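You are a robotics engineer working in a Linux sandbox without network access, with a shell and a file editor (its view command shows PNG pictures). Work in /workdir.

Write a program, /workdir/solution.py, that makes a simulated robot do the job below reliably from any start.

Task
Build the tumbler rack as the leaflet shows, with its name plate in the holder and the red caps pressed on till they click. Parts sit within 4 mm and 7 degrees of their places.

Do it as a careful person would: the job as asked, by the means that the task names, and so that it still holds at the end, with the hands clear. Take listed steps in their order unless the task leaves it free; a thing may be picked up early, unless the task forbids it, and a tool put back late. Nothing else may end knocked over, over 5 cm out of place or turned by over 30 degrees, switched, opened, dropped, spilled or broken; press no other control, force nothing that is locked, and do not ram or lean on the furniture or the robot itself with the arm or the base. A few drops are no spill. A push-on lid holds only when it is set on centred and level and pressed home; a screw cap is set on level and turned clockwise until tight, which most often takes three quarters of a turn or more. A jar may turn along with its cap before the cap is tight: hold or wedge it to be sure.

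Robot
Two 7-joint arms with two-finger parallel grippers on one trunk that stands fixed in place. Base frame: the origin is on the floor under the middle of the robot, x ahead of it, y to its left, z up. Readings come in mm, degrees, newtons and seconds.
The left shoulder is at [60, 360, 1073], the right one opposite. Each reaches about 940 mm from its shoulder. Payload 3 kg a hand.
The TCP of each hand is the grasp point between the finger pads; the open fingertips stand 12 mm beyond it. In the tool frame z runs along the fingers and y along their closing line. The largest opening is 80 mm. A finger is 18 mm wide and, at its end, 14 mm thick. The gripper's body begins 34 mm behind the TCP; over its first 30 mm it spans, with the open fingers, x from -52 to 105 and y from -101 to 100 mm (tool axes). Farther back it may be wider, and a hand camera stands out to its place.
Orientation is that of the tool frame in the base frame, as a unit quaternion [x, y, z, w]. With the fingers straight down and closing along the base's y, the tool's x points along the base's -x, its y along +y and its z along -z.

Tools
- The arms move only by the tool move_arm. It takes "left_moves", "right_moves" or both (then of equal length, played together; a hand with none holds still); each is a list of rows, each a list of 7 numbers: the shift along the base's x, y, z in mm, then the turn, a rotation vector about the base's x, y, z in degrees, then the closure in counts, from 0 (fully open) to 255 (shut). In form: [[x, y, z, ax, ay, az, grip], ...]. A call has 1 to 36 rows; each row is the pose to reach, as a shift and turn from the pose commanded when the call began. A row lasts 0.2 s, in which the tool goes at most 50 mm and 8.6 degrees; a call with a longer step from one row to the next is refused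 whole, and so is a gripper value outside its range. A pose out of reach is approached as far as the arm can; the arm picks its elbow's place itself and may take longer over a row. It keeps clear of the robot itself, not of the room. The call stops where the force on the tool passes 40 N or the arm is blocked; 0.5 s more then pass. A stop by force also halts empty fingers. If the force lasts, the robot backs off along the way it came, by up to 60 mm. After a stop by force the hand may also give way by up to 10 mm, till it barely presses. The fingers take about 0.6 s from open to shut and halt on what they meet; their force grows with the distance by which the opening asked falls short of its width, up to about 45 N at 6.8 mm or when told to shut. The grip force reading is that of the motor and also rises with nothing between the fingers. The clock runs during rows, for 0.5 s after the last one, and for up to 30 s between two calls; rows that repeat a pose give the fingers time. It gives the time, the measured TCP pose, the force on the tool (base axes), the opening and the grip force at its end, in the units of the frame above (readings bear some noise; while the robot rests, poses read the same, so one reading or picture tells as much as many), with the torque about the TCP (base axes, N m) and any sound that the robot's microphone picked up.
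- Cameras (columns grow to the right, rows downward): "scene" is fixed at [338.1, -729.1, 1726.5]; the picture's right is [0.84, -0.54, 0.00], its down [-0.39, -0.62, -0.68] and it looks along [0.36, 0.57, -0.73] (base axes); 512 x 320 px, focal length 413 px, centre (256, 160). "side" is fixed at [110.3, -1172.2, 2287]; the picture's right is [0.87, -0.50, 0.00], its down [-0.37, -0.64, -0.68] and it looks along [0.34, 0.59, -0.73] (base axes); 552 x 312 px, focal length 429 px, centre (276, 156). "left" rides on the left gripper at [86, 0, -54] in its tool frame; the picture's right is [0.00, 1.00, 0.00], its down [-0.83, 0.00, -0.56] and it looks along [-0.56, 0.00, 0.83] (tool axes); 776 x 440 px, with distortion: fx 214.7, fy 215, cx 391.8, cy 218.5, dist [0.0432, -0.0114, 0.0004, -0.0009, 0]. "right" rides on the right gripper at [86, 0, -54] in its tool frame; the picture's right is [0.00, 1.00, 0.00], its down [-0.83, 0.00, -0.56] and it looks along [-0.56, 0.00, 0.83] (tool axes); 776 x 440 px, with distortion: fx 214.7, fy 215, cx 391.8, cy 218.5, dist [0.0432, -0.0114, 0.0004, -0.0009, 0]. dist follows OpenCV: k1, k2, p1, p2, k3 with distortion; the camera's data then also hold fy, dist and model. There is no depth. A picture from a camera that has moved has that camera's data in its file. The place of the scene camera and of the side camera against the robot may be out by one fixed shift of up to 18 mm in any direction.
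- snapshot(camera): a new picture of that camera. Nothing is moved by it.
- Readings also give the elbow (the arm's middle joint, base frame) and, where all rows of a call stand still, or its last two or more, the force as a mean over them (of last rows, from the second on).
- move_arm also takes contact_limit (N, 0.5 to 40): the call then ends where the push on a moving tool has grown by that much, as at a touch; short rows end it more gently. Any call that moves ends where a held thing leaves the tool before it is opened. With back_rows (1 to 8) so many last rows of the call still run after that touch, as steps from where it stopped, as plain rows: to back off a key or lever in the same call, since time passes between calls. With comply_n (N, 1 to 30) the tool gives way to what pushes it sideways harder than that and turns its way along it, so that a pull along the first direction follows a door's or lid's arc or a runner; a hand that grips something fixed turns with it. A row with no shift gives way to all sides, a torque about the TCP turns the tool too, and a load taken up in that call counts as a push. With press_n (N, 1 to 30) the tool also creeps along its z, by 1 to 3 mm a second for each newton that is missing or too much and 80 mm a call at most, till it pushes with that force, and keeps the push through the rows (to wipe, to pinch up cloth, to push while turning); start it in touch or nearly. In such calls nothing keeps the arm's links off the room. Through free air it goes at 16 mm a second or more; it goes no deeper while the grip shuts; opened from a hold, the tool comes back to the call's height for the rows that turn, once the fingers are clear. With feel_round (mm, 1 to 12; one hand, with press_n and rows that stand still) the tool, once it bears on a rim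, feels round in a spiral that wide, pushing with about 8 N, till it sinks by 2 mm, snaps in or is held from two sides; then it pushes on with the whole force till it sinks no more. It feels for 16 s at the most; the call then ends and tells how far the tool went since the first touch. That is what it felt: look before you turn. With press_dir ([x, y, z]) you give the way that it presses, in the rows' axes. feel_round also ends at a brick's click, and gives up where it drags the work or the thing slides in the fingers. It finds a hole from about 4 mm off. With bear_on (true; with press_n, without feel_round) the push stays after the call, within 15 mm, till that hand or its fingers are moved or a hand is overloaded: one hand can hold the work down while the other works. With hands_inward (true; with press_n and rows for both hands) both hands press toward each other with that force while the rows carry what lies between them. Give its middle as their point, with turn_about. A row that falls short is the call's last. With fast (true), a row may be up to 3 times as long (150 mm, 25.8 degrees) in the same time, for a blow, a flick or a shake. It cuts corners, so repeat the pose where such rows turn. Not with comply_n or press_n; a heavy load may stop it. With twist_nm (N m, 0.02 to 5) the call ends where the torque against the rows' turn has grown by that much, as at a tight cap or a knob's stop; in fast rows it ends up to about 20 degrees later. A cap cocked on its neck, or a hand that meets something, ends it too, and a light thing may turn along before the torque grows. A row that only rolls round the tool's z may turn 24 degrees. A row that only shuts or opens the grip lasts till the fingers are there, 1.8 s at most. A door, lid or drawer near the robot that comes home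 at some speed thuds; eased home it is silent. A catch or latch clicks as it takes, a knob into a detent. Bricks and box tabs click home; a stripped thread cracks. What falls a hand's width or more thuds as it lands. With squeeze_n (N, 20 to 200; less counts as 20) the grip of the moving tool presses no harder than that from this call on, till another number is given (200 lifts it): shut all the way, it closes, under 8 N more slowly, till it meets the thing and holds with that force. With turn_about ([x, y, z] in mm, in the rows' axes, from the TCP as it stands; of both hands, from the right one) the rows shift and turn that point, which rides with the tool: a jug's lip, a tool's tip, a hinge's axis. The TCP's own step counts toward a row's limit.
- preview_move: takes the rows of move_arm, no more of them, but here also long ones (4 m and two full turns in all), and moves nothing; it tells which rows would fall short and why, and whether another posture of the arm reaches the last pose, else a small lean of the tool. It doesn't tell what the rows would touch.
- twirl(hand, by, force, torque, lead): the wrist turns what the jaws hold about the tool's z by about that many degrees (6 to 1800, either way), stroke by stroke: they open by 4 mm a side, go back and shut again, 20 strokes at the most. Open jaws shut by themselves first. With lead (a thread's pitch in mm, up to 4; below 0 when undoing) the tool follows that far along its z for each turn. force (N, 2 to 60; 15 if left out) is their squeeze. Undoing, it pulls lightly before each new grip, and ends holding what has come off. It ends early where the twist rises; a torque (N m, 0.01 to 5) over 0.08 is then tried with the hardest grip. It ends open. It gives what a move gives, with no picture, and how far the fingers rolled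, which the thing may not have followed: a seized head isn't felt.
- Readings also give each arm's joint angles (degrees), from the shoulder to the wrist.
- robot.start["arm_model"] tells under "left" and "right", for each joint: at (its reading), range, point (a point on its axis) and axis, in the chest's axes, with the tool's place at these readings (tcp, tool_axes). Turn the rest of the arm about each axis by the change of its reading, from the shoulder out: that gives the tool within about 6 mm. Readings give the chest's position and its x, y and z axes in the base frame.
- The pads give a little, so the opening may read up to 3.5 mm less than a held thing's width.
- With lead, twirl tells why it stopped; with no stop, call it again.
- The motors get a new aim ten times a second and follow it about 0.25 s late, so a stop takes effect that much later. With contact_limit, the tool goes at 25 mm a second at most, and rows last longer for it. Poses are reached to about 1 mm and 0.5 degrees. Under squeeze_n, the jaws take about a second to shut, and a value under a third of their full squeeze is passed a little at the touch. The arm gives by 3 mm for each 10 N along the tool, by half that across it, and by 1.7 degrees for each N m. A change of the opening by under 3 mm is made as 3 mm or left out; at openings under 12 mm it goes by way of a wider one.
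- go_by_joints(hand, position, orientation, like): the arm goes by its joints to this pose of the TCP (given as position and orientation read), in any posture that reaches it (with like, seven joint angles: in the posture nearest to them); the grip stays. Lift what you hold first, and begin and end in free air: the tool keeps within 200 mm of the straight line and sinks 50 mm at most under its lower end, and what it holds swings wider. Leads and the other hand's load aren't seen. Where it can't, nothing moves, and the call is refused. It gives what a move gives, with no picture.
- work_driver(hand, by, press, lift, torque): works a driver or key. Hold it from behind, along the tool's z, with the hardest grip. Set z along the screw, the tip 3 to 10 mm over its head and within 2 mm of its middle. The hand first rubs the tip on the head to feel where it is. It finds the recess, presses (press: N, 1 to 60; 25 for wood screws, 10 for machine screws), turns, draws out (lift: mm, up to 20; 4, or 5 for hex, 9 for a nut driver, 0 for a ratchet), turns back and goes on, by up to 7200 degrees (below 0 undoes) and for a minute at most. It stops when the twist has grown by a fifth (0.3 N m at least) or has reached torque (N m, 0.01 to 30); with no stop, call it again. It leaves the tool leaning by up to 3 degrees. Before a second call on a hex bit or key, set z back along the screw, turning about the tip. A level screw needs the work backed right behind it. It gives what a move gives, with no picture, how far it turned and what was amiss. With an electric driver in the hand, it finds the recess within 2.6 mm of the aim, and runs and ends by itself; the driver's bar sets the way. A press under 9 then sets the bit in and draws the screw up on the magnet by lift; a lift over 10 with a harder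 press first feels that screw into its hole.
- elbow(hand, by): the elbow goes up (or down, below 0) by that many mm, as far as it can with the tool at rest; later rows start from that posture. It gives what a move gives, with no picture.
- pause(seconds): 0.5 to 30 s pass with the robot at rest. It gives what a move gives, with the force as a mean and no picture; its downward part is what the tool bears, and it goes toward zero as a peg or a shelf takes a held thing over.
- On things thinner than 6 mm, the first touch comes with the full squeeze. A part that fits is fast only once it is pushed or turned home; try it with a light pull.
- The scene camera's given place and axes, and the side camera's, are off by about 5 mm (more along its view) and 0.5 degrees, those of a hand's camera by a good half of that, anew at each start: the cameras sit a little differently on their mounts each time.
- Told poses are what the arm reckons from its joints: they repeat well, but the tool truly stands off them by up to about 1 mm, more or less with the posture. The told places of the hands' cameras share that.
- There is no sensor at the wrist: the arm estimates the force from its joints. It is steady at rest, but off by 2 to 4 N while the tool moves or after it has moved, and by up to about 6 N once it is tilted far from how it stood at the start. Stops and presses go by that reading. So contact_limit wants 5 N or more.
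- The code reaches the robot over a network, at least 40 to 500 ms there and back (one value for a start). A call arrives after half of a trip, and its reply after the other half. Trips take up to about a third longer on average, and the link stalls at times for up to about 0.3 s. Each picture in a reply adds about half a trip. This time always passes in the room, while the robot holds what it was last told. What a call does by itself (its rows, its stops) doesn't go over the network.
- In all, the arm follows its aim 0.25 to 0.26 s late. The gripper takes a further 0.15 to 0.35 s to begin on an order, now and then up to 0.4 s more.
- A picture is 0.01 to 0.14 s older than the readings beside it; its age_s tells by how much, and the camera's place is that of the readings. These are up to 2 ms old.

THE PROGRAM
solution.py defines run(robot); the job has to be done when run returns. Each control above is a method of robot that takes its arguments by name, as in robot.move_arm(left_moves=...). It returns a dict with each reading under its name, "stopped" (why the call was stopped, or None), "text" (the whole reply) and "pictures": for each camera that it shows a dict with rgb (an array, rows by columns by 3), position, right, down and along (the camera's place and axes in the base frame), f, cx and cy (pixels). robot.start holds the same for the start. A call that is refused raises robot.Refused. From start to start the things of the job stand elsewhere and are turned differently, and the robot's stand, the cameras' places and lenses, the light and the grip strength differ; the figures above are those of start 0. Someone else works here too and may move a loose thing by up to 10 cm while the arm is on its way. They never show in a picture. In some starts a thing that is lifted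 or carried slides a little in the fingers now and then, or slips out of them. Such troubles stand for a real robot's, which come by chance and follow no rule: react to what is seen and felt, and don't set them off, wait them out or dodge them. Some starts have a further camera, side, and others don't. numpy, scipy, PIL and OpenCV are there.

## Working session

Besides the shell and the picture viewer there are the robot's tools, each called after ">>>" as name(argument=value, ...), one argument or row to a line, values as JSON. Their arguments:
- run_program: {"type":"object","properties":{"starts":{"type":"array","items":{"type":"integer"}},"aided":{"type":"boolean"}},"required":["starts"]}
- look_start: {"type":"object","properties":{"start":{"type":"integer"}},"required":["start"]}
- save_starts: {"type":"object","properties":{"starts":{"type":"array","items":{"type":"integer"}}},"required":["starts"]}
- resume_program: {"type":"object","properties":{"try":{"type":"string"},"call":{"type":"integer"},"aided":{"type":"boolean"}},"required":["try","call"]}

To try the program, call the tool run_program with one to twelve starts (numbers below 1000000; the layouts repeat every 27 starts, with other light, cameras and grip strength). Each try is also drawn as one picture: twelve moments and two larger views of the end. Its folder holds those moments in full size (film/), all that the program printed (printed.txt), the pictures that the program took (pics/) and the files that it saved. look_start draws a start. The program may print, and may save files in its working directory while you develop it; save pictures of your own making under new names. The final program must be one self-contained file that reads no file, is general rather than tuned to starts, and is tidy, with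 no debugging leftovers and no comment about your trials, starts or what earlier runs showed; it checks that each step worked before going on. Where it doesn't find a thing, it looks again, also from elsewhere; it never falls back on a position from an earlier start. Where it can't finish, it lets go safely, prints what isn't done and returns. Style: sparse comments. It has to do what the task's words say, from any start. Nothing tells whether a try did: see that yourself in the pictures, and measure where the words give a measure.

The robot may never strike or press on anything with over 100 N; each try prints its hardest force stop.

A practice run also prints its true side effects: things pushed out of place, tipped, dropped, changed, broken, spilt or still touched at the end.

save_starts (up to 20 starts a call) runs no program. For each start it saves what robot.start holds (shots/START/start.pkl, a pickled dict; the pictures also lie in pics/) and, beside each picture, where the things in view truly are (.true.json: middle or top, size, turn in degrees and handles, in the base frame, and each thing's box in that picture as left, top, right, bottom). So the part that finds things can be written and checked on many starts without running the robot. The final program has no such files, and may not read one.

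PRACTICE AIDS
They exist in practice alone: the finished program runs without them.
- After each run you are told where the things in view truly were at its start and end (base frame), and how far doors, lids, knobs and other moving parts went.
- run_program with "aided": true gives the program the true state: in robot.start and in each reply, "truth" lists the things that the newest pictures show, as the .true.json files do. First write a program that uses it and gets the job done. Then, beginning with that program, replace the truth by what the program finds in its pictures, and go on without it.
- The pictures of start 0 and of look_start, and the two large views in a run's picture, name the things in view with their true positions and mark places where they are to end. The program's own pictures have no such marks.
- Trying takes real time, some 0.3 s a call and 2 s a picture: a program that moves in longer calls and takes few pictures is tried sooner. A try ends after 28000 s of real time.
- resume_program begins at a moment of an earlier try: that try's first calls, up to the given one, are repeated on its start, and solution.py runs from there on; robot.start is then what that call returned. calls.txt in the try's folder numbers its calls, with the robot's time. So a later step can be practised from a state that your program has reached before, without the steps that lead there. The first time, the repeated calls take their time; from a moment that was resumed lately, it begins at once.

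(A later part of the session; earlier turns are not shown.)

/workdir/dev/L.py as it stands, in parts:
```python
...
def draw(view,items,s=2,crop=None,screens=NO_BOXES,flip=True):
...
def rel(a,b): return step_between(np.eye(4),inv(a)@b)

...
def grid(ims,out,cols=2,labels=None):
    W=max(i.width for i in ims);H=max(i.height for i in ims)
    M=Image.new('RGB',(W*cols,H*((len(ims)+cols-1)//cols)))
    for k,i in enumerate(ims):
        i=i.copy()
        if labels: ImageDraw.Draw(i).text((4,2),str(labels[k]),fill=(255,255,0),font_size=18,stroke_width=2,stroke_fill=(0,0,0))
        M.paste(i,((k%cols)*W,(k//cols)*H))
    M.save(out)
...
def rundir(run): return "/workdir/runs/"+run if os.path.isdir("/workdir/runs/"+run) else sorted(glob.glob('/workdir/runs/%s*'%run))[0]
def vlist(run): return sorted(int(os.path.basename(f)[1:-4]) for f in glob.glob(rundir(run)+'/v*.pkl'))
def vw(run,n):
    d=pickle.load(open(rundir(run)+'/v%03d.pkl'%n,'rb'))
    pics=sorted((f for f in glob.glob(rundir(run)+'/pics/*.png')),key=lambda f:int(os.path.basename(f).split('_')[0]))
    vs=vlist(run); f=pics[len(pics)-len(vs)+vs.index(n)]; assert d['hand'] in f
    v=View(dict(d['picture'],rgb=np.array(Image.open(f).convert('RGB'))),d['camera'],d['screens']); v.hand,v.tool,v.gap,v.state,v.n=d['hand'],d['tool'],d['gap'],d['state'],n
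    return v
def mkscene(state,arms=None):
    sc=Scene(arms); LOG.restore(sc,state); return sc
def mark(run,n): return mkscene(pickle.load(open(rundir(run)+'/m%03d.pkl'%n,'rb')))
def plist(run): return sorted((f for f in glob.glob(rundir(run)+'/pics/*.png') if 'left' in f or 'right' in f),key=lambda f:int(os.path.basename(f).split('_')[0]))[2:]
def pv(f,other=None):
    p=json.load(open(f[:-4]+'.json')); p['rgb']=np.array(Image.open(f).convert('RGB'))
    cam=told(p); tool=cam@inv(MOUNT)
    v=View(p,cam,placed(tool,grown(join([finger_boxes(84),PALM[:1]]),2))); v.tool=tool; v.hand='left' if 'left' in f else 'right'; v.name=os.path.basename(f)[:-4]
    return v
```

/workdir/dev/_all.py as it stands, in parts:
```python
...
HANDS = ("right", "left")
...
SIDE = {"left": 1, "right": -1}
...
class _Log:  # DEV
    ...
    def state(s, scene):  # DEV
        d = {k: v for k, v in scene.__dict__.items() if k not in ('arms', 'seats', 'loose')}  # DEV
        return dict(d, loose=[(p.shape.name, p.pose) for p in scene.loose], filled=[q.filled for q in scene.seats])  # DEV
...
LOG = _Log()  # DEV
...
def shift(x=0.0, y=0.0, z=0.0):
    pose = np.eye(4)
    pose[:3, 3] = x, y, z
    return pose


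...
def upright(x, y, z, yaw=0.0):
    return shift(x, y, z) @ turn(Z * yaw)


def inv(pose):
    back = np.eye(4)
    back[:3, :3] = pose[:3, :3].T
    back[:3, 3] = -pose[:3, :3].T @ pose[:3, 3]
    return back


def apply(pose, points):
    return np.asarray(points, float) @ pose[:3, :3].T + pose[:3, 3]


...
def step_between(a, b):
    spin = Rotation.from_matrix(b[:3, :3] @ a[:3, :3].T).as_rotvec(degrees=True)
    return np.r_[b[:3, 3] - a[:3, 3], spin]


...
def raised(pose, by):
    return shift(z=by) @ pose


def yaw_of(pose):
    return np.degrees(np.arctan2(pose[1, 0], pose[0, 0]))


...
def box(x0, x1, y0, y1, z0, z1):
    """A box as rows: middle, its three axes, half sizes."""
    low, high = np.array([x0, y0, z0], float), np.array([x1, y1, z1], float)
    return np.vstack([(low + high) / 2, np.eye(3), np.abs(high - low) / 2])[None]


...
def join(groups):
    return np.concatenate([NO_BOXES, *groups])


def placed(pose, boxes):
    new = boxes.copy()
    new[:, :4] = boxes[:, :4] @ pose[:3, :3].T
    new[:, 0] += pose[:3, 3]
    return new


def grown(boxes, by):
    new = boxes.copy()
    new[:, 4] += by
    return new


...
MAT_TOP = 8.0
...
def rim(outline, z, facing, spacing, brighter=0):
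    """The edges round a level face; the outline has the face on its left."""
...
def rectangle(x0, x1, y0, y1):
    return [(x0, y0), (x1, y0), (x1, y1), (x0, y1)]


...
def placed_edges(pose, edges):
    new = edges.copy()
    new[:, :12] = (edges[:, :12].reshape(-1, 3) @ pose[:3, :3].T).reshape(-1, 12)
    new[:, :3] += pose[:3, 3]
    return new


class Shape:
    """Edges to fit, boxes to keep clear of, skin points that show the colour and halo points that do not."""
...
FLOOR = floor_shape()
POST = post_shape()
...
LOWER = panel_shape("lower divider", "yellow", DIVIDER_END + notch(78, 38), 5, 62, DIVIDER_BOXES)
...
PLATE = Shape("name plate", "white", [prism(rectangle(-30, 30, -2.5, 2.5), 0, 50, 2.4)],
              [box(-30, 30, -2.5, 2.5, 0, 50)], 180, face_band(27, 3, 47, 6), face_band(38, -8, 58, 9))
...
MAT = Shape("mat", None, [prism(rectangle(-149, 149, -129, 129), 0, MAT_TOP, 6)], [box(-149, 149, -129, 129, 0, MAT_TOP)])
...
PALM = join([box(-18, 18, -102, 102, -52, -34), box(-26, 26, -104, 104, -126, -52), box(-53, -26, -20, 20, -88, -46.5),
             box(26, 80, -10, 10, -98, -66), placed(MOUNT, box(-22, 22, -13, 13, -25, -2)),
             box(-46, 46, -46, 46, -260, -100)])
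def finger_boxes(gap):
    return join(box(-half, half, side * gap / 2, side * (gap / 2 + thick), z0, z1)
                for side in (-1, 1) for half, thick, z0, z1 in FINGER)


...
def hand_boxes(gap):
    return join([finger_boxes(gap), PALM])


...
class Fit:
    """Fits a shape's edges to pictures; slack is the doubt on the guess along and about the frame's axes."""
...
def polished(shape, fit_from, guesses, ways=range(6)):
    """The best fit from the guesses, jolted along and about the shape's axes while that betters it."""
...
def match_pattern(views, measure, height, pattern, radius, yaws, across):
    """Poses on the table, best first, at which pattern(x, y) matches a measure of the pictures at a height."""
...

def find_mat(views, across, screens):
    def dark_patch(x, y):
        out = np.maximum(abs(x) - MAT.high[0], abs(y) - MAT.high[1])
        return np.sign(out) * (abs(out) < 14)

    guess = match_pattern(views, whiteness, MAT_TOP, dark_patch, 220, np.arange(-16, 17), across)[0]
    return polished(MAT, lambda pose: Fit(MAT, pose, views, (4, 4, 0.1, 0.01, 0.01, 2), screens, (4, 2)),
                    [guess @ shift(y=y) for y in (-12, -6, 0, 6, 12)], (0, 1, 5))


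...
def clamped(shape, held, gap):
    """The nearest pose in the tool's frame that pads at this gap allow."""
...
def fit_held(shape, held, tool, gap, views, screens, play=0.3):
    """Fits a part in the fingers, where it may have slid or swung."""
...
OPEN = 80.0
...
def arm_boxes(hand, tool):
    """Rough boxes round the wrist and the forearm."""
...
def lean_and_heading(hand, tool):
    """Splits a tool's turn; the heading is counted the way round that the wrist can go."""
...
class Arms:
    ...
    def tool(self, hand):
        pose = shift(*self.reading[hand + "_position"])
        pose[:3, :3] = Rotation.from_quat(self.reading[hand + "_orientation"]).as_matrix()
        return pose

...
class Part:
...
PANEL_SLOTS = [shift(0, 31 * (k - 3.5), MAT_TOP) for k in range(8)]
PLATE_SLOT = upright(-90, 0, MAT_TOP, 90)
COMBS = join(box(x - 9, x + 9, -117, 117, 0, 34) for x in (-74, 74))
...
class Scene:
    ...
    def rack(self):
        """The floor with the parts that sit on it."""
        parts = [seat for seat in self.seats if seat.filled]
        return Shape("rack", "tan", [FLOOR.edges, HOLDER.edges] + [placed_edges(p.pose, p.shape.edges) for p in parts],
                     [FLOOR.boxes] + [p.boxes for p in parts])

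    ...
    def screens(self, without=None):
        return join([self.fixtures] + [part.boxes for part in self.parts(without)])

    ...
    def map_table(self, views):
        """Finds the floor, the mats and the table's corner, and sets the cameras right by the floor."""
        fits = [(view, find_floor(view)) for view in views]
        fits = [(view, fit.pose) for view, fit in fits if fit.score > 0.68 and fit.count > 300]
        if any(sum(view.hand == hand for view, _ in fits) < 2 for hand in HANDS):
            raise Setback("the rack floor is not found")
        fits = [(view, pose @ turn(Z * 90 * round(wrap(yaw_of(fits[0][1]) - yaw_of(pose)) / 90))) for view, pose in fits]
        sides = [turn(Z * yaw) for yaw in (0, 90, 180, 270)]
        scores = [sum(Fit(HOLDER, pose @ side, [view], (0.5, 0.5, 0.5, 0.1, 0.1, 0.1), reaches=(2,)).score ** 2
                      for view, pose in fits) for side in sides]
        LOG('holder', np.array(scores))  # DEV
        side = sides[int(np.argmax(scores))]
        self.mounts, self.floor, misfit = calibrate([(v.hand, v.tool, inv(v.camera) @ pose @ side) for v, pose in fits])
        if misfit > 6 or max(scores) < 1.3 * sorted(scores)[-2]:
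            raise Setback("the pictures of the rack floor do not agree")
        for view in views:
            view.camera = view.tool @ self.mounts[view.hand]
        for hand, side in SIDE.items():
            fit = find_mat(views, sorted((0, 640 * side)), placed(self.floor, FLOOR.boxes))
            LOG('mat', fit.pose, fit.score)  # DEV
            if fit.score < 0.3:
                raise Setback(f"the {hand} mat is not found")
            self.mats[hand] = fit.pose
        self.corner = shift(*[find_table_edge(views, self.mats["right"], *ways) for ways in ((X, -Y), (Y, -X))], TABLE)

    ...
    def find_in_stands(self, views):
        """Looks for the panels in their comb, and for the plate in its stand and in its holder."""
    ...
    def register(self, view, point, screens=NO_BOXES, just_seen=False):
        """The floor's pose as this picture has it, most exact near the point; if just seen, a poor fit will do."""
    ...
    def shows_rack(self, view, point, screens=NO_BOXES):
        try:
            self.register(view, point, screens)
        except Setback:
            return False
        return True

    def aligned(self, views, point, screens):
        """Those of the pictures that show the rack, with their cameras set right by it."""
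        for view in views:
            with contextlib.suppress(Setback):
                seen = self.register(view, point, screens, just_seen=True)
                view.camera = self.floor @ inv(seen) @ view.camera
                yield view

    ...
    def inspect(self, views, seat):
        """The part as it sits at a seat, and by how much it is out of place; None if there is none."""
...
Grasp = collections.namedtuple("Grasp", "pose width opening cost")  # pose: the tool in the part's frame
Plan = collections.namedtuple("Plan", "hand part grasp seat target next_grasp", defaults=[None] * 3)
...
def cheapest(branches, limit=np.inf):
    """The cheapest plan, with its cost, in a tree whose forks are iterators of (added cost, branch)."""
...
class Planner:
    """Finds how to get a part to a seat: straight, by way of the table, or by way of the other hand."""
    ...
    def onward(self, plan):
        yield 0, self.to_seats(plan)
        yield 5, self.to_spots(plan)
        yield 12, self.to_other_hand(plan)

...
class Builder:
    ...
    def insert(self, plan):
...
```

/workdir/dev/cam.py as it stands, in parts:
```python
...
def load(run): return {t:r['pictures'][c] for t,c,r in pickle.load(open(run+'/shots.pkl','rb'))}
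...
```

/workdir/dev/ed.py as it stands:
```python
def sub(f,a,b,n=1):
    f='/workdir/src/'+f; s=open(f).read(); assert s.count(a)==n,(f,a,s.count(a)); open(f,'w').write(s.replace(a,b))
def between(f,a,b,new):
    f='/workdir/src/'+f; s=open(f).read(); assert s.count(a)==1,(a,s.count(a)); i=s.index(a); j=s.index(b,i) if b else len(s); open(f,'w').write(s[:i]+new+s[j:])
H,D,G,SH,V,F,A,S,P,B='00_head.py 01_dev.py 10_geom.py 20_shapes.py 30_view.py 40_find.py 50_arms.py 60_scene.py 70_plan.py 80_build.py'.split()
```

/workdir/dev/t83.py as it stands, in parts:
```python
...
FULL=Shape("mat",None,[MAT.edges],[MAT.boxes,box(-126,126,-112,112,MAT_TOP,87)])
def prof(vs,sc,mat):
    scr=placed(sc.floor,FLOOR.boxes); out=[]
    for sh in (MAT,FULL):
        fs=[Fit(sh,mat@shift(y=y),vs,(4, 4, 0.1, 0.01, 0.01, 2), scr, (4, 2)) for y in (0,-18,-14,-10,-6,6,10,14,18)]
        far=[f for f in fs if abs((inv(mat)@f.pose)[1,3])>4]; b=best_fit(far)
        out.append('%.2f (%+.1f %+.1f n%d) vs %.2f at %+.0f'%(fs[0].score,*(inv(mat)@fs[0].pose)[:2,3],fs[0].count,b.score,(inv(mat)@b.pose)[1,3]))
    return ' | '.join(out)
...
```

```bash
cd /workdir/dev; sed -i 's|^def prof|MAT=FULL; FULL=Shape("mat",None,[MAT.edges]+[placed_edges(slot,rim(rectangle(-109,109,-2.8,2.8),78.5,1,30)) for slot in PANEL_SLOTS],[MAT.boxes[:1],box(-126,126,-111,111,MAT_TOP,86)])\ndef prof|' t83.py; time (python3 t83.py 0 > /tmp/a0 & python3 t83.py 1 > /tmp/a1; wait); cat /tmp/a0 /tmp/a1 | awk '{print}' | cut -c1-140
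```

```text
041_start3080 0.77 (-0.0 -0.1 n641) vs 0.69 at -19 | 0.74 (-0.0 +0.1 n1308) vs 0.55 at -6
036_start1022 0.69 (+0.0 -0.0 n736) vs 0.53 at -20 | 0.70 (+0.0 -0.2 n1474) vs 0.46 at -6 8
036_start731 0.74 (+0.2 -0.1 n638) vs 0.62 at -19 | 0.69 (+0.0 +0.0 n1312) vs 0.52 at -6 8
036_start789 0.63 (-0.3 -0.0 n676) vs 0.52 at -10 | 0.65 (-0.3 -0.5 n1339) vs 0.44 at -6 8
036_start847 0.77 (-0.3 -0.1 n650) vs 0.59 at -19 | 0.74 (-0.2 -0.5 n1282) vs 0.50 at -6 8
036_start905 0.72 (-0.2 -0.0 n561) vs 0.55 at -20 | 0.70 (-0.2 +0.2 n1160) vs 0.49 at -5 8
036_start963 0.79 (-0.1 +0.1 n724) vs 0.55 at +12 | 0.76 (-0.1 -0.2 n1320) vs 0.47 at -6 8
038_start1031 0.78 (-0.2 -0.1 n727) vs 0.56 at +13 | 0.74 (-0.2 -0.3 n1391) vs 0.50 at -6 8
038_start1051 0.76 (-0.1 +0.6 n719) vs 0.56 at +17 | 0.73 (-0.1 +0.2 n1336) vs 0.48 at -6 8
038_start1080 0.79 (-0.0 -0.1 n578) vs 0.68 at -18 | 0.73 (+0.0 +0.2 n1188) vs 0.54 at -5 8
038_start1110 0.75 (-0.2 -0.3 n630) vs 0.58 at +18 | 0.72 (-0.2 -0.1 n1237) vs 0.52 at +5 8
038_start1142 0.71 (-0.5 +0.2 n717) vs 0.51 at -12 | 0.72 (-0.4 -0.0 n1337) vs 0.47 at +5 8
038_start1175 0.68 (-0.2 -0.1 n546) vs 0.52 at -21 | 0.68 (-0.2 +0.0 n1198) vs 0.50 at -6 8
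039_start1216 0.68 (+0.0 -0.1 n683) vs 0.51 at -13 | 0.69 (-0.0 -0.2 n1340) vs 0.48 at -6 8
039_start1273 0.69 (-0.1 +0.3 n616) vs 0.63 at -6 | 0.67 (-0.1 +0.7 n1246) vs 0.53 at -5 8
039_start1330 0.71 (-0.3 -0.4 n688) vs 0.61 at +17 | 0.72 (-0.2 -0.0 n1283) vs 0.49 at -6 8
039_start1388 0.73 (-0.3 -0.2 n656) vs 0.53 at +19 | 0.71 (-0.3 -0.1 n1285) vs 0.50 at -6 8
039_start1419 0.72 (-0.1 -0.2 n673) vs 0.59 at -20 | 0.69 (-0.0 +0.3 n1301) vs 0.49 at -5 8
039_start1476 0.77 (-0.1 +0.1 n733) vs 0.54 at +18 | 0.73 (+0.0 -0.4 n1368) vs 0.45 at -6 8
040_start2020 0.76 (+0.0 -0.1 n721) vs 0.53 at -13 | 0.73 (+0.1 +0.1 n1361) vs 0.48 at -5 8
040_start2186 0.72 (-0.1 -0.1 n682) vs 0.55 at -12 | 0.70 (-0.1 -0.1 n1306) vs 0.47 at -6 8
040_start2327 0.73 (-0.2 +0.5 n712) vs 0.59 at +14 | 0.72 (-0.2 -0.0 n1353) vs 0.51 at +5 8
040_start2505 0.71 (-0.2 -0.2 n729) vs 0.56 at +18 | 0.71 (-0.1 -0.1 n1294) vs 0.48 at -6 8
040_start2648 0.77 (-0.1 +0.0 n641) vs 0.64 at -20 | 0.72 (-0.1 +0.2 n1207) vs 0.51 at -5 8
040_start2827 0.68 (-0.1 -0.2 n678) vs 0.56 at +19 | 0.67 (-0.1 +0.2 n1231) vs 0.50 at -5 8
036_start702 0.70 (-0.1 -0.1 n600) vs 0.61 at -21 | 0.68 (-0.1 +0.3 n1224) vs 0.48 at -5 8
036_start760 0.70 (+0.0 -0.1 n620) vs 0.66 at -7 | 0.71 (+0.0 +0.3 n1181) vs 0.53 at -5 8
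036_start818 0.76 (+0.1 +0.3 n720) vs 0.54 at +18 | 0.73 (+0.1 +0.4 n1392) vs 0.49 at +6 8
036_start876 0.71 (-0.0 +0.3 n705) vs 0.61 at +19 | 0.72 (-0.1 +0.9 n1283) vs 0.53 at -5 8
036_start934 0.71 (-0.1 -0.3 n633) vs 0.58 at -7 | 0.70 (-0.2 +0.0 n1312) vs 0.50 at -6 8
036_start992 0.71 (-0.1 -0.2 n551) vs 0.70 at +6 | 0.58 (-0.1 +0.5 n1104) vs 0.65 at +6 2
038_start1043 0.74 (-0.1 -0.6 n559) vs 0.61 at -18 | 0.73 (-0.1 -0.0 n1156) vs 0.52 at -5 8
038_start1063 0.67 (-0.2 +0.2 n669) vs 0.51 at -11 | 0.69 (-0.1 -0.1 n1320) vs 0.46 at -6 8
038_start1092 0.68 (-0.1 -0.1 n710) vs 0.52 at +19 | 0.66 (-0.0 +0.3 n1302) vs 0.46 at -5 8
038_start1126 0.70 (-0.1 +0.1 n671) vs 0.57 at +19 | 0.69 (-0.1 +0.9 n1217) vs 0.52 at -5 8
038_start1154 0.69 (-0.1 +0.1 n565) vs 0.66 at -7 | 0.71 (-0.1 +0.6 n1188) vs 0.53 at -5 8
038_start1184 0.68 (-0.0 -0.0 n725) vs 0.50 at -11 | 0.68 (-0.0 -0.2 n1414) vs 0.42 at -6 8
039_start1244 0.75 (-0.1 -0.1 n633) vs 0.63 at -20 | 0.71 (-0.1 +0.4 n1237) vs 0.53 at -5 8
039_start1302 0.69 (-0.1 +0.1 n667) vs 0.57 at -17 | 0.67 (-0.1 -0.2 n1329) vs 0.47 at -6 8
039_start1359 0.72 (-0.3 -0.1 n714) vs 0.59 at +17 | 0.72 (-0.2 +0.0 n1403) vs 0.50 at -5 8
039_start1390 0.66 (-0.4 -0.2 n645) vs 0.55 at -12 | 0.67 (-0.3 -0.1 n1232) vs 0.50 at -6 8
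039_start1447 0.72 (+0.0 +0.1 n674) vs 0.54 at -18 | 0.71 (+0.1 +0.2 n1255) vs 0.49 at -5 8
039_start1506 0.69 (-0.4 -0.1 n723) vs 0.52 at +19 | 0.69 (-0.2 +0.0 n1279) vs 0.41 at +6 8
040_start2103 0.64 (-0.1 -0.5 n669) vs 0.53 at -17 | 0.66 (+0.0 +0.1 n1281) vs 0.46 at +6 8
040_start2257 0.68 (-0.1 -0.0 n655) vs 0.53 at -10 | 0.69 (-0.1 +0.1 n1265) vs 0.47 at -6 8
040_start2411 0.74 (-0.1 +0.3 n716) vs 0.51 at +18 | 0.73 (-0.1 +0.2 n1365) vs 0.47 at +6 8
040_start2575 0.71 (-0.0 +1.1 n688) vs 0.55 at -18 | 0.70 (+0.0 +1.3 n1308) vs 0.49 at -4 8
040_start2742 0.72 (-0.4 +0.0 n658) vs 0.52 at -20 | 0.69 (-0.4 +0.1 n1242) vs 0.50 at -6 8
040_start2912 0.69 (-0.0 -0.1 n722) vs 0.54 at -11 | 0.69 (+0.0 -0.3 n1396) vs 0.43 at -6 8
real	0m16.491s
user	0m31.841s
sys	0m0.295s
```

```bash
cd /workdir/dev; python3 - <<'E'
import sys; sys.path.insert(0,'/workdir/dev')
from ed import *
sub(F,"def find_mat(views, across, screens):","def find_mat(views, across, screens, shape=MAT):")
sub(F,"return polished(MAT, lambda pose: Fit(MAT, pose, views,","return polished(shape, lambda pose: Fit(shape, pose, views,")
sub(S,'''PLATE_SLOT = upright''','''PANEL_TOPS = [placed_edges(slot, rim(rectangle(-109, 109, -2.8, 2.8), 78.5, 1, 30)) for slot in PANEL_SLOTS]
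FULL_MAT = Shape("mat with panels", None, [MAT.edges, *PANEL_TOPS], [MAT.boxes, box(-126, 126, -111, 111, MAT_TOP, 86)])
PLATE_SLOT = upright''')
sub(S,'''        for hand, side in SIDE.items():
            fit = find_mat(views, sorted((0, 640 * side)), placed(self.floor, FLOOR.boxes))
''','''        for hand, shape in (("left", FULL_MAT), ("right", MAT)):
            fit = find_mat(views, sorted((0, 640 * SIDE[hand])), placed(self.floor, FLOOR.boxes), shape)
''')
E
cat > t84.py <<'E'
from L import *
import io,contextlib
for d in sorted(glob.glob('/workdir/runs/03[35689]*/log.txt')+glob.glob('/workdir/runs/040*/log.txt')):
    run=d.split('/')[3]
    try:
        m=min(int(os.path.basename(f)[1:-4]) for f in glob.glob(rundir(run)+'/m*.pkl')); sc=mark(run,m)
        vs=[vw(run,n) for n in vlist(run)[:8]]
    except Exception as e: continue
    for v in vs: v.camera=v.tool@sc.mounts[v.hand]
    f=find_mat(vs,(0,640),placed(sc.floor,FLOOR.boxes),FULL_MAT); st=rel(sc.mats['left'],f.pose)
    print(run[9:],'%.2f'%f.score,st[[0,1,5]].round(1) if abs(st).max()>1.2 else '',end='; ',flush=True)
E
cat > t85.py <<'E'
from L import *
run='041_start3080'
fs={int(os.path.basename(f).split('_')[0]):f for f in plist(run)}
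sc=mkscene(pickle.load(open('/tmp/s3080.pkl','rb'))); old=dict(sc.mats)
def V(n,gap=80):
    v=pv(fs[n]); v.camera=v.tool@sc.mounts[v.hand]; v.screens=placed(v.tool,grown(join([finger_boxes(gap+4),PALM[:1]]),2)); return v
vs=[V(n) for n in (2,3,6,7,9,10,13,14)]
for a,b in zip(vs[::2],vs[1::2]):
    for v,o in ((a,b),(b,a)): v.screens=join([v.screens,placed(o.tool,hand_boxes(80.)),arm_boxes(o.hand,o.tool)])
sc.mats['left']=find_mat(vs,(0,640),placed(sc.floor,FLOOR.boxes),FULL_MAT).pose; print(sc.mats['left'][:3,3]); sc.find_in_stands(vs)
sc.loose=[p for p in sc.loose if p.shape is not PLATE and not (p.shape is POST and p.pose[1,3]>-200)]; sc.seats[0].filled=True
sc.floor=upright(703,6,740,1); sc.register(V(43),sc.floor[:3,3]); sc.register(V(51,18),np.array([563,3,760.])); print(sc.floor[:3,3],yaw_of(sc.floor))
v=V(67,38); tgt=sc.floor@upright(118,118,6); held=clamped(POST,inv(v.tool)@raised(tgt,30),38)
scr=grown(placed(v.tool@held,POST.boxes),3)
print(sc.shows_rack(v,tgt[:3,3]+18*Z,scr))
v=V(70,38); f=fit_held(POST,held,v.tool,38,[v],sc.screens()); print(f.score,f.count,step_between(v.tool@held,f.pose), lean_and_heading('right',v.tool))
for mats in (dict(sc.mats),old):
    sc.mats=mats
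    for pose in (v.tool@held,f.pose):
        P=Planner(sc,POST,{h:[] for h in HANDS}); c,p=cheapest(P.onward(Plan('right',Part(POST,pose),Grasp(inv(pose)@v.tool,38,OPEN,0))))
        print(c,p and p.target[:3,3])
grid([draw(V(67),[(sc.rack(),sc.floor)],1.4,screens=scr),draw(v,[(POST,f.pose)],1.4)],'/workdir/v/a.png',1)
E
time (python3 t84.py > /tmp/a0 & python3 t85.py; wait); cat /tmp/a0
```

```text
[782.19 342.3  740.01]
  found upper divider [773.46 233.81 747.23] yaw -4.8 tilt 0.2 0.75 614 0.88 0 []
  found upper divider [776.11 264.94 747.58] yaw -4.8 tilt 0.1 0.85 506 0.82 0 []
  found lower divider [778.68 295.89 747.71] yaw -4.8 tilt 0.1 0.73 696 0.65 0 []
  found lower divider [781.3  326.57 747.75] yaw -4.8 tilt 0.2 0.77 666 0.41 0 []
  found rack wall [783.79 357.68 748.41] yaw -4.8 tilt 0.1 0.77 653 0.69 0 []
  found rack wall [786.39 388.95 748.41] yaw -4.8 tilt 0.1 0.77 445 0.95 0 []
  found rack wall [789.05 419.78 748.31] yaw -4.8 tilt 0.0 0.73 390 0.94 0 []
  found rack wall [791.53 450.   748.3 ] yaw -4.7 tilt 0.5 0.81 269 0.96 0 []
  register left 0.79 0.62 770 [ 1.01 -1.69 -0.29 -0.01  0.15 -0.39]
  register right 0.83 0.62 685 [ 1.32  1.01  0.13  0.1  -0.02  0.02]
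[705.33   5.29 740.  ] 0.6286913286000372
  register right 0.36 0.52 31 [-0.76  2.94 -0.67 -0.03  0.    0.29]
False
  still 0.22 slid 0.65
0.6525632345254021 142 [-34.06 -37.62  -1.5  -25.24  23.07   1.65] [ 35.84 -35.05   0.    45.48]
2.337615191847188 [822.03 124.57 746.  ]
inf None
2.337615191847188 [822.03 124.57 746.  ]
inf None
1 0.70 ; 10 0.72 ; 14 0.69 ; 16 0.71 ; 2 0.72 ; 20 0.71 ; 23 0.67 ; 5 0.75 ; 223 0.71 ; 251 0.46 [  0.  -30.9   0. ]; 449 0.74 ; 477 0.74 ; 508 0.54 [ -0.2 -14.1   0. ]; 537 0.69 ; 565 0.73 ; 593 0.72 ; 595 0.70 ; 626 0.70 ; 654 0.76 ; 685 0.68 ; 1022 0.70 ; 702 0.68 ; 731 0.70 ; 760 0.71 ; 789 0.65 ; 818 0.74 ; 847 0.74 ; 876 0.73 ; 905 0.70 ; 934 0.70 ; 963 0.76 ; 992 0.65 [-0.1  5.8 -0. ]; 1031 0.74 ; 1043 0.73 ; 1051 0.72 ; 1063 0.69 ; 1080 0.73 ; 1092 0.67 ; 1110 0.72 ; 1126 0.69 ; 1142 0.72 ; 1154 0.71 ; 1175 0.67 ; 1184 0.69 ; 1216 0.70 ; 1244 0.71 ; 1273 0.68 ; 1302 0.68 ; 1330 0.72 ; 1359 0.71 ; 1388 0.71 ; 1390 0.67 ; 1419 0.69 ; 1447 0.71 ; 1476 0.73 ; 1506 0.69 ; 2020 0.73 ; 2103 0.66 ; 2186 0.70 ; 2257 0.69 ; 2327 0.72 ; 2411 0.73 ; 2505 0.71 ; 2575 0.69 [ 0.   1.3 -0. ]; 2648 0.73 ; 2742 0.70 ; 2827 0.67 ; 2912 0.69 ; real	1m22.637s
user	1m55.802s
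sys	0m0.502s
```

View /workdir/v/a.png

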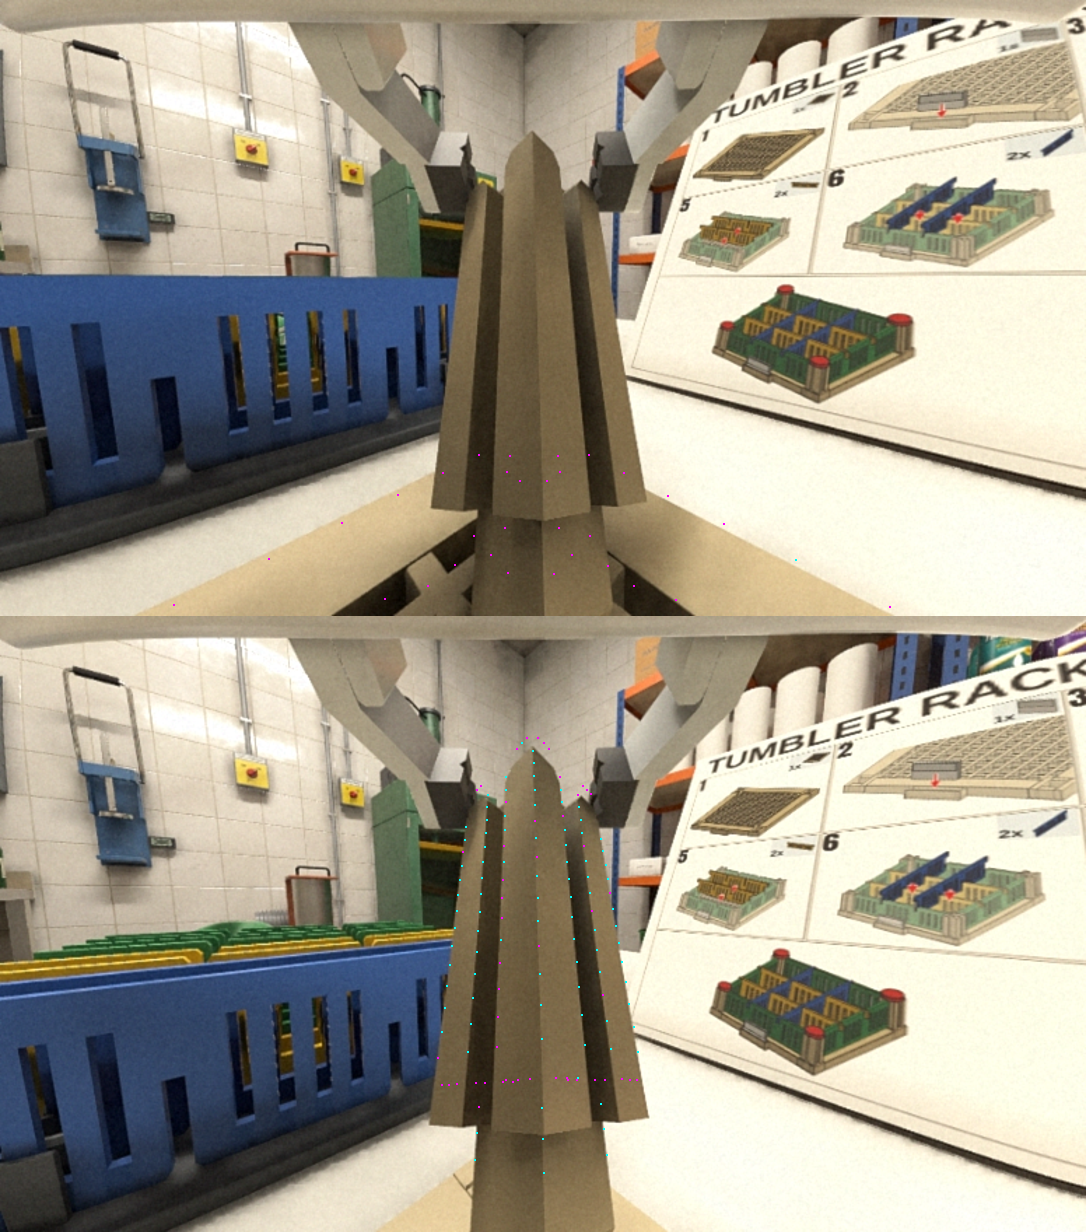

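```bash
cd /workdir/dev; for r in 251 508; do grep -m12 -v "^      " ../runs/035_start$r/log.txt | cut -c1-130; done; cat > t86.py <<'E'
from L import *
def dark_patch(x, y):
    out = np.maximum(abs(x) - MAT.high[0], abs(y) - MAT.high[1])
    return np.sign(out) * (abs(out) < 14)
ims=[]
for run in ('035_start251','035_start508'):
    m=min(int(os.path.basename(f)[1:-4]) for f in glob.glob(rundir(run)+'/m*.pkl')); sc=mark(run,m)
    vs=[vw(run,n) for n in vlist(run)[:8]]
    for v in vs: v.camera=v.tool@sc.mounts[v.hand]
    mat=sc.mats['left']; scr=placed(sc.floor,FLOOR.boxes)
    for g in match_pattern(vs, whiteness, MAT_TOP, dark_patch, 220, np.arange(-16, 17), (0,640))[:2]: print(rel(mat,g))
    for y in (-31,-20,-14,-6,0,6,17,31):
        f=Fit(FULL_MAT,mat@shift(y=y),vs,(4, 4, 0.1, 0.01, 0.01, 2), scr, (4, 2)); print(y,rel(mat,f.pose)[:2],'%.2f'%f.score,np.round(f.scores,2))
    ims+=[draw(v,[(FULL_MAT,mat)],1.2,(140,20,640,400)) for v in (vs[1],vs[5],vs[7])]
grid(ims,'/workdir/v/a.png',3)
E
python3 t86.py
```

```text
holder [4.5 1.1 0.2 0.3]
calib [ -0.2   0.8  -2.    0.    0.2  -0.3   4.1   0.5  -5.4  -0.1  -0.    0.1 782.1 -40.3 739.8   4.4] 1.56
mat [764.5 300.1 740. ] yaw -0.2 tilt 0.0 0.64
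mat [ 774.5 -334.9  740. ] yaw -0.0 tilt 0.0 0.72
  found upper divider [764.9 191.1 748.2] yaw -0.1 tilt 0.9 0.72 523 0.87 0 []
  found upper divider [764.5 222.5 747.7] yaw -0.3 tilt 0.2 0.66 561 0.67 0 []
  found lower divider [764.4 253.1 747.6] yaw -0.3 tilt 0.4 0.69 569 0.95 0 []
  found lower divider [764.8 284.5 748. ] yaw -0.3 tilt 0.3 0.65 674 0.79 0 []
  found rack wall [765.  316.  748.3] yaw -0.2 tilt 0.3 0.65 523 0.88 0 []
  found rack wall [765.2 346.7 747.9] yaw -0.3 tilt 0.1 0.60 591 0.99 0 []
  found rack wall [765.5 377.7 748. ] yaw -0.2 tilt 0.1 0.69 528 0.98 0 []
  found rack wall [765.7 409.3 748. ] yaw -0.2 tilt 0.5 0.67 406 0.96 0 []
holder [3.7 1.3 0.  0.3]
calib [ -1.9  -0.1   3.9   0.1  -0.4   0.2   2.7   0.2   0.8  -0.    0.2  -0.1 729.4 -38.8 740.1  -3.4] 1.01
mat [773.  272.3 740.3] yaw 3.1 tilt 0.0 0.52
mat [ 774.2 -335.   740.1] yaw -0.0 tilt 0.0 0.73
  not lower divider [760.1 252.3 745. ] yaw 3.0 tilt 2.0 0.34 582 0.47 0 []
  not lower divider [768.8 287.9 748.4] yaw 2.9 tilt 0.3 0.25 664 0.24 0 []
  not rack wall [763.5 351.6 746.5] yaw 3.2 tilt 1.5 0.26 540 0.56 0 []
  not rack wall [770.9 379.2 747.3] yaw 3.1 tilt 1.5 0.27 516 0.85 0 []
  found name plate [ 684.4 -335.2  748.6] yaw 90.1 tilt 0.2 0.92 268 0.50 0 []
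  found corner post [ 864.7 -304.1  749.8] yaw -89.7 tilt 0.1 0.79 577 0.99 0 []
  found corner post [ 864.9 -242.3  749.4] yaw -0.4 tilt 0.3 0.81 473 0.98 0 []
  found corner post [ 947.3 -359.2  739.9] yaw -127.5 tilt 0.0 0.76 512 0.94 0 []
[ -0.48 -16.15  -0.03   0.     0.     0.25]
[ -0.49 -14.15  -0.03   0.     0.    -0.75]
-31 [  0.07 -30.97] 0.46 [0.38 0.53 0.39 0.63 0.29 0.54 0.1  0.65]
-20 [  0.02 -20.08] 0.23 [0.28 0.23 0.26 0.17 0.21 0.25 0.18 0.16]
-14 [  0.01 -13.43] 0.30 [0.21 0.25 0.61 0.12 0.41 0.28 0.19 0.19]
-6 [-0.22 -5.95] 0.39 [0.38 0.38 0.37 0.38 0.45 0.36 0.44 0.42]
0 [0.04 0.15] 0.69 [0.57 0.73 0.71 0.68 0.69 0.73 0.7  0.71]
6 [-0.04  5.72] 0.42 [0.4  0.36 0.43 0.49 0.59 0.43 0.1  0.43]
17 [-0.13 17.19] 0.32 [0.28 0.37 0.51 0.12 0.44 0.25 0.2  0.18]
31 [ 0.06 30.96] 0.50 [0.46 0.49 0.51 0.7  0.42 0.54 0.3  0.5 ]
[-1.04 -0.23 -0.25  0.   -0.   -0.07]
[-1.14 -2.23 -0.25  0.   -0.    0.93]
-31 [ -0.19 -31.29] 0.31 [0.32 0.43 0.29 0.23 0.17 0.38 0.15 0.18]
-20 [ -0.21 -19.68] 0.45 [0.46 0.56 0.54 0.34 0.37 0.41 0.1  0.49]
-14 [ -0.2  -14.04] 0.55 [0.52 0.67 0.52 0.58 0.41 0.55 0.11 0.7 ]
-6 [-0.26 -8.27] 0.44 [0.42 0.5  0.5  0.43 0.32 0.44 0.17 0.46]
0 [-0.26  0.28] 0.36 [0.31 0.46 0.43 0.17 0.47 0.32 0.38 0.23]
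6 [-0.29  6.24] 0.37 [0.45 0.45 0.5  0.19 0.28 0.27 0.57 0.21]
17 [-0.31 17.05] 0.72 [0.65 0.79 0.7  0.71 0.68 0.7  0.81 0.76]
31 [-0.3  30.41] 0.35 [0.29 0.42 0.42 0.2  0.48 0.3  0.45 0.21]
```

View /workdir/v/a.png

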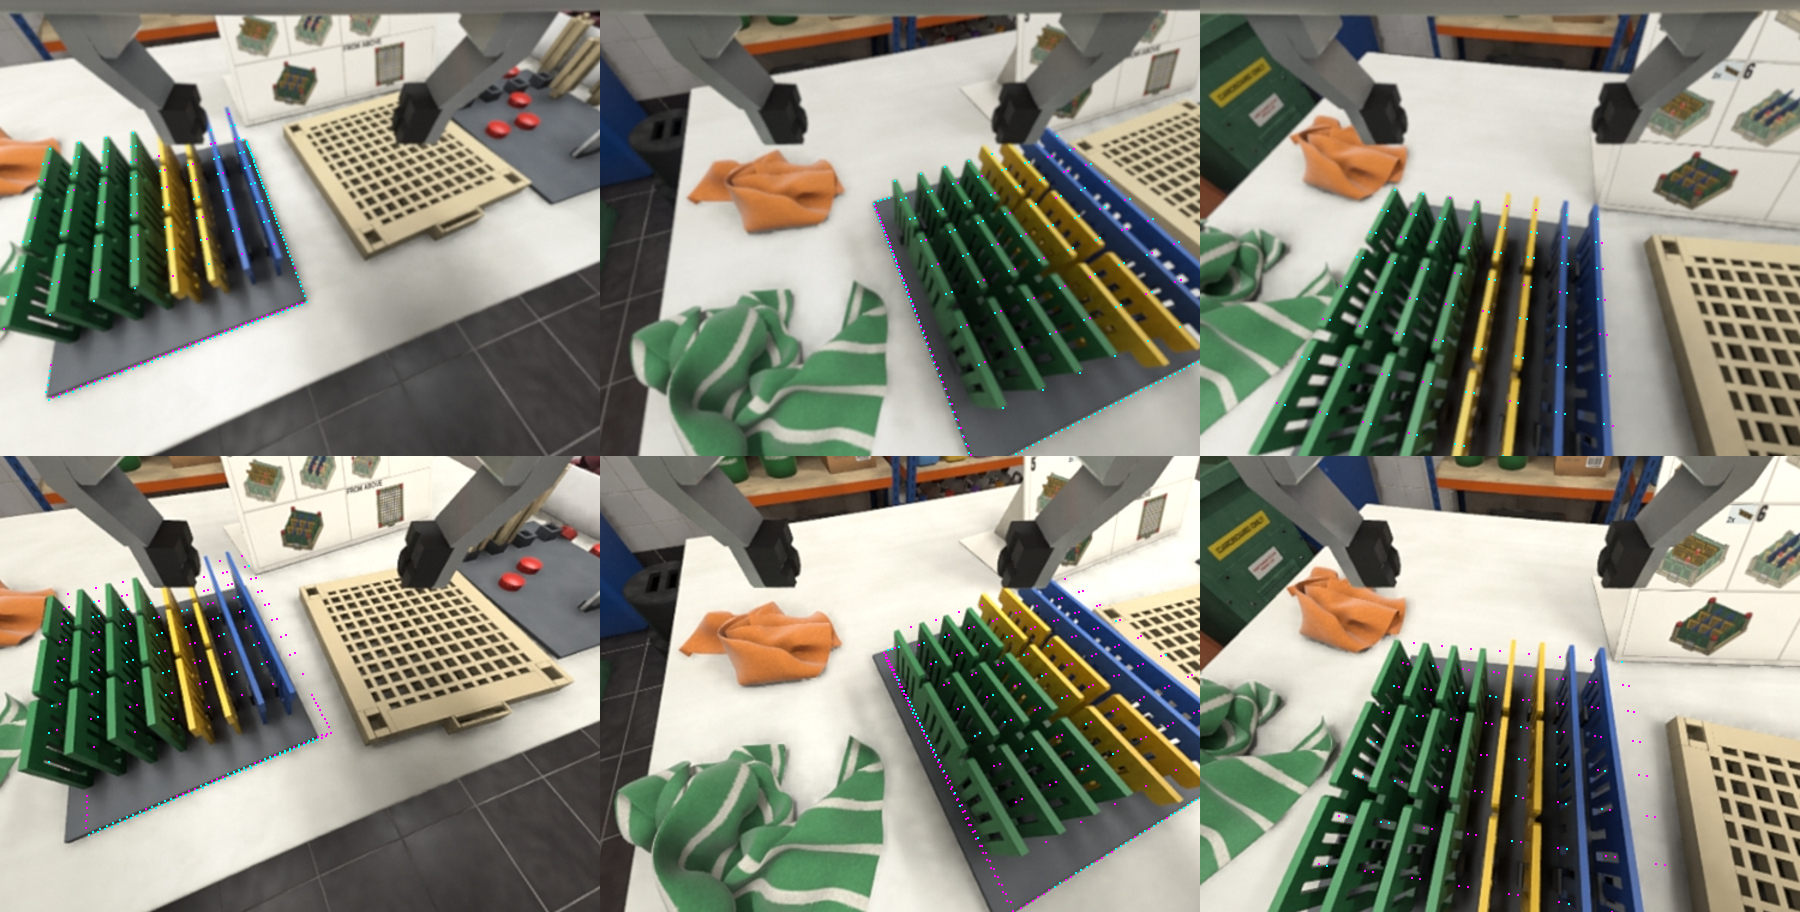

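```bash
cd /workdir/dev; python3 - <<'E'
import sys; sys.path.insert(0,'/workdir/dev')
from ed import *
sub(F,"for y in (-12, -6, 0, 6, 12)], (0, 1, 5))","for y in range(-36, 37, 4)], (0, 1, 5))")
E
cat > t84.py <<'E'
from L import *
import io,contextlib
for d in sorted(glob.glob('/workdir/runs/03[235689]*/log.txt')+glob.glob('/workdir/runs/040*/log.txt'))[int(sys.argv[1])::2]:
    run=d.split('/')[3]
    try:
        m=min(int(os.path.basename(f)[1:-4]) for f in glob.glob(rundir(run)+'/m*.pkl')); sc=mark(run,m)
        vs=[vw(run,n) for n in vlist(run)[:8]]
    except Exception as e: continue
    for v in vs: v.camera=v.tool@sc.mounts[v.hand]
    print(run[9:],end=' ')
    for hand,sh in (('left',FULL_MAT),('right',MAT)):
        f=find_mat(vs,sorted((0,640*SIDE[hand])),placed(sc.floor,FLOOR.boxes),sh); st=rel(sc.mats[hand],f.pose); sc.mats[hand]=f.pose
        print('%.2f'%f.score,st[[0,1,5]].round(1) if abs(st).max()>1.5 else '',end='')
    sc.loose=[]
    with contextlib.redirect_stdout(io.StringIO()): sc.find_in_stands(vs)
    print(len(sc.loose),end='; ',flush=True)
E
python3 -c "import L"; time (python3 t84.py 0 > /tmp/a0 & python3 t84.py 1 > /tmp/a1; wait); cat /tmp/a0 /tmp/a1
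```

```text
0 0.73 0.76 9; 17 0.72 0.77 9; 21 0.69 [-0.1 14.  -0. ]0.73 9; 24 0.70 0.75 9; 1 0.70 0.79 9; 14 0.69 0.75 9; 2 0.72 0.76 9; 23 0.67 0.75 9; 223 0.71 0.73 9; 449 0.75 0.77 9; 508 0.72 [-0.2 17.1  0. ]0.73 9; 565 0.74 0.76 9; 595 0.70 0.72 9; 654 0.76 0.80 9; 1022 0.70 0.74 9; 731 0.70 0.69 9; 789 0.65 0.74 9; 847 0.74 0.78 9; 905 0.70 0.77 9; 963 0.76 0.74 9; 1031 0.74 0.81 9; 1051 0.72 0.75 9; 1080 0.73 0.77 9; 1110 0.72 0.79 9; 1142 0.72 0.74 9; 1175 0.67 0.74 9; 1216 0.70 0.76 9; 1273 0.67 0.79 9; 1330 0.72 0.72 9; 1388 0.71 0.72 9; 1419 0.69 0.73 9; 1476 0.73 0.73 9; 2020 0.73 0.74 9; 2186 0.70 0.73 9; 2327 0.72 0.78 9; 2505 0.71 0.75 9; 2648 0.72 0.73 9; 2827 0.68 0.78 9; 13 0.71 0.78 9; 19 0.72 0.79 9; 22 0.72 0.73 9; 6 0.72 0.80 9; 10 0.72 0.75 9; 16 0.71 0.78 9; 20 0.71 0.73 9; 5 0.75 0.79 9; 251 0.69 0.72 9; 477 0.74 0.70 9; 537 0.69 0.74 9; 593 0.72 0.75 9; 626 0.70 0.76 9; 685 0.69 0.75 9; 702 0.68 0.74 9; 760 0.71 0.78 9; 818 0.74 0.78 9; 876 0.73 0.77 9; 934 0.70 0.78 9; 992 0.65 [-0.1  5.9  0. ]0.74 9; 1043 0.73 0.77 9; 1063 0.69 0.75 9; 1092 0.68 0.72 9; 1126 0.70 0.79 9; 1154 0.71 0.76 9; 1184 0.69 0.74 9; 1244 0.71 0.73 9; 1302 0.68 0.78 9; 1359 0.71 0.73 9; 1390 0.67 0.76 9; 1447 0.71 0.76 9; 1506 0.69 0.71 9; 2103 0.66 0.71 9; 2257 0.69 0.80 9; 2411 0.73 0.74 9; 2575 0.69 0.78 9; 2742 0.69 0.73 9; 2912 0.69 0.75 9; real	3m3.146s
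user	6m1.948s
sys	0m0.466s
```

```bash
cd /workdir/dev; cat > t87.py <<'E'
from L import *
import io,contextlib
run='041_start3024'
fs={int(os.path.basename(f).split('_')[0]):f for f in plist(run)}
sc=Scene(None)
vs=[pv(fs[n]) for n in (2,3,6,7,9,10,12,14)]
for a,b in zip(vs[::2],vs[1::2]):
    for v,o in ((a,b),(b,a)): v.screens=join([v.screens,placed(o.tool,hand_boxes(80.)),arm_boxes(o.hand,o.tool)])
sc.map_table(vs); pickle.dump(LOG.state(sc),open('/tmp/s3024.pkl','wb'))
def V(n,gap=80):
    v=pv(fs[n]); v.camera=v.tool@sc.mounts[v.hand]; v.screens=placed(v.tool,grown(join([finger_boxes(gap+4),PALM[:1]]),2)); return v
sc.floor=upright(704.7,4.4,740,0.9)
for s in sc.seats[:9]+[sc.seats[10]]: s.filled=True
seat=sc.seats[9]; point, room = apply(sc.floor, seat.middle), placed(sc.floor, seat.boxes)
ims=[];lab=[]
for ns in ((344,347),(379,382),(406,)):
    views=[]
    for n in ns:
        views+=sc.aligned([V(n,18 if 'left' in fs[n] else 80)],point,room)
        part,off=sc.inspect(views,seat); print(n,off)
        ims.append(draw(views[-1],[(LOWER,sc.floor@seat.pose)],1.2,(110,20,670,400),screens=sc.screens())); lab.append(n)
grid(ims,'/workdir/v/a.png',3,lab)
E
python3 t87.py
```

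```text
holder [4.89 0.24 0.12 0.91]
calib [ -0.99   2.98   2.78   0.08   0.2    0.11   1.7   -4.76   2.61   0.05   0.24  -0.09 779.19  39.16 740.14   1.  ] 1.16
mat [784.52 339.95 740.08] yaw -3.5 tilt 0.0 0.71
mat [ 775.96 -284.52  740.09] yaw -0.0 tilt 0.0 0.73
  register again left 0.68 0.62 1213 [ 0.18 -0.24  1.04  0.19  0.19  0.25]
  seated 0.80 free 0.84 [ 3.04  2.32  1.96  0.58 -1.97  0.24]
  inspect lower divider 0.80 142 1.00 [ 1.56  0.15  0.03  0.05 -1.53  0.28]
344 3.2408343657061263
  register again right 0.65 0.62 531 [ 0.19  0.99 -0.32  0.    0.12  0.32]
  seated 0.71 free 0.77 [ 2.86  0.31  4.53 -0.7  -1.97  0.2 ]
  inspect lower divider 0.71 225 0.85 [ 1.56  0.19 -0.09 -0.03 -1.54  0.27]
347 3.260421933847292
  register again left 0.71 0.62 1369 [ 0.67 -0.13  0.79  0.22  0.18  0.22]
  seated 0.81 free 0.84 [ 2.83  1.81  0.93  0.78 -1.84  0.07]
  inspect lower divider 0.81 145 0.98 [ 1.47  0.17 -0.04  0.07 -1.46  0.1 ]
379 3.0931099099901704
  register again right 0.64 0.62 528 [ 1.4  -0.3  -0.43  0.06  0.09  0.15]
  seated 0.76 free 0.81 [ 2.69  1.23  4.87 -0.18 -1.87  0.08]
  inspect lower divider 0.76 227 0.85 [ 1.46  0.21 -0.06  0.17 -1.44  0.1 ]
382 3.07161251414591
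  register again left 0.71 0.62 1175 [1.01 0.05 0.92 0.2  0.17 0.25]
  seated 0.72 free 0.73 [ 0.15  0.21  0.13  0.21  0.32 -0.09]
  inspect lower divider 0.72 142 0.87 [ 0.4  -0.02  0.01  0.11  0.28 -0.09]
406 0.7326115701353302
```

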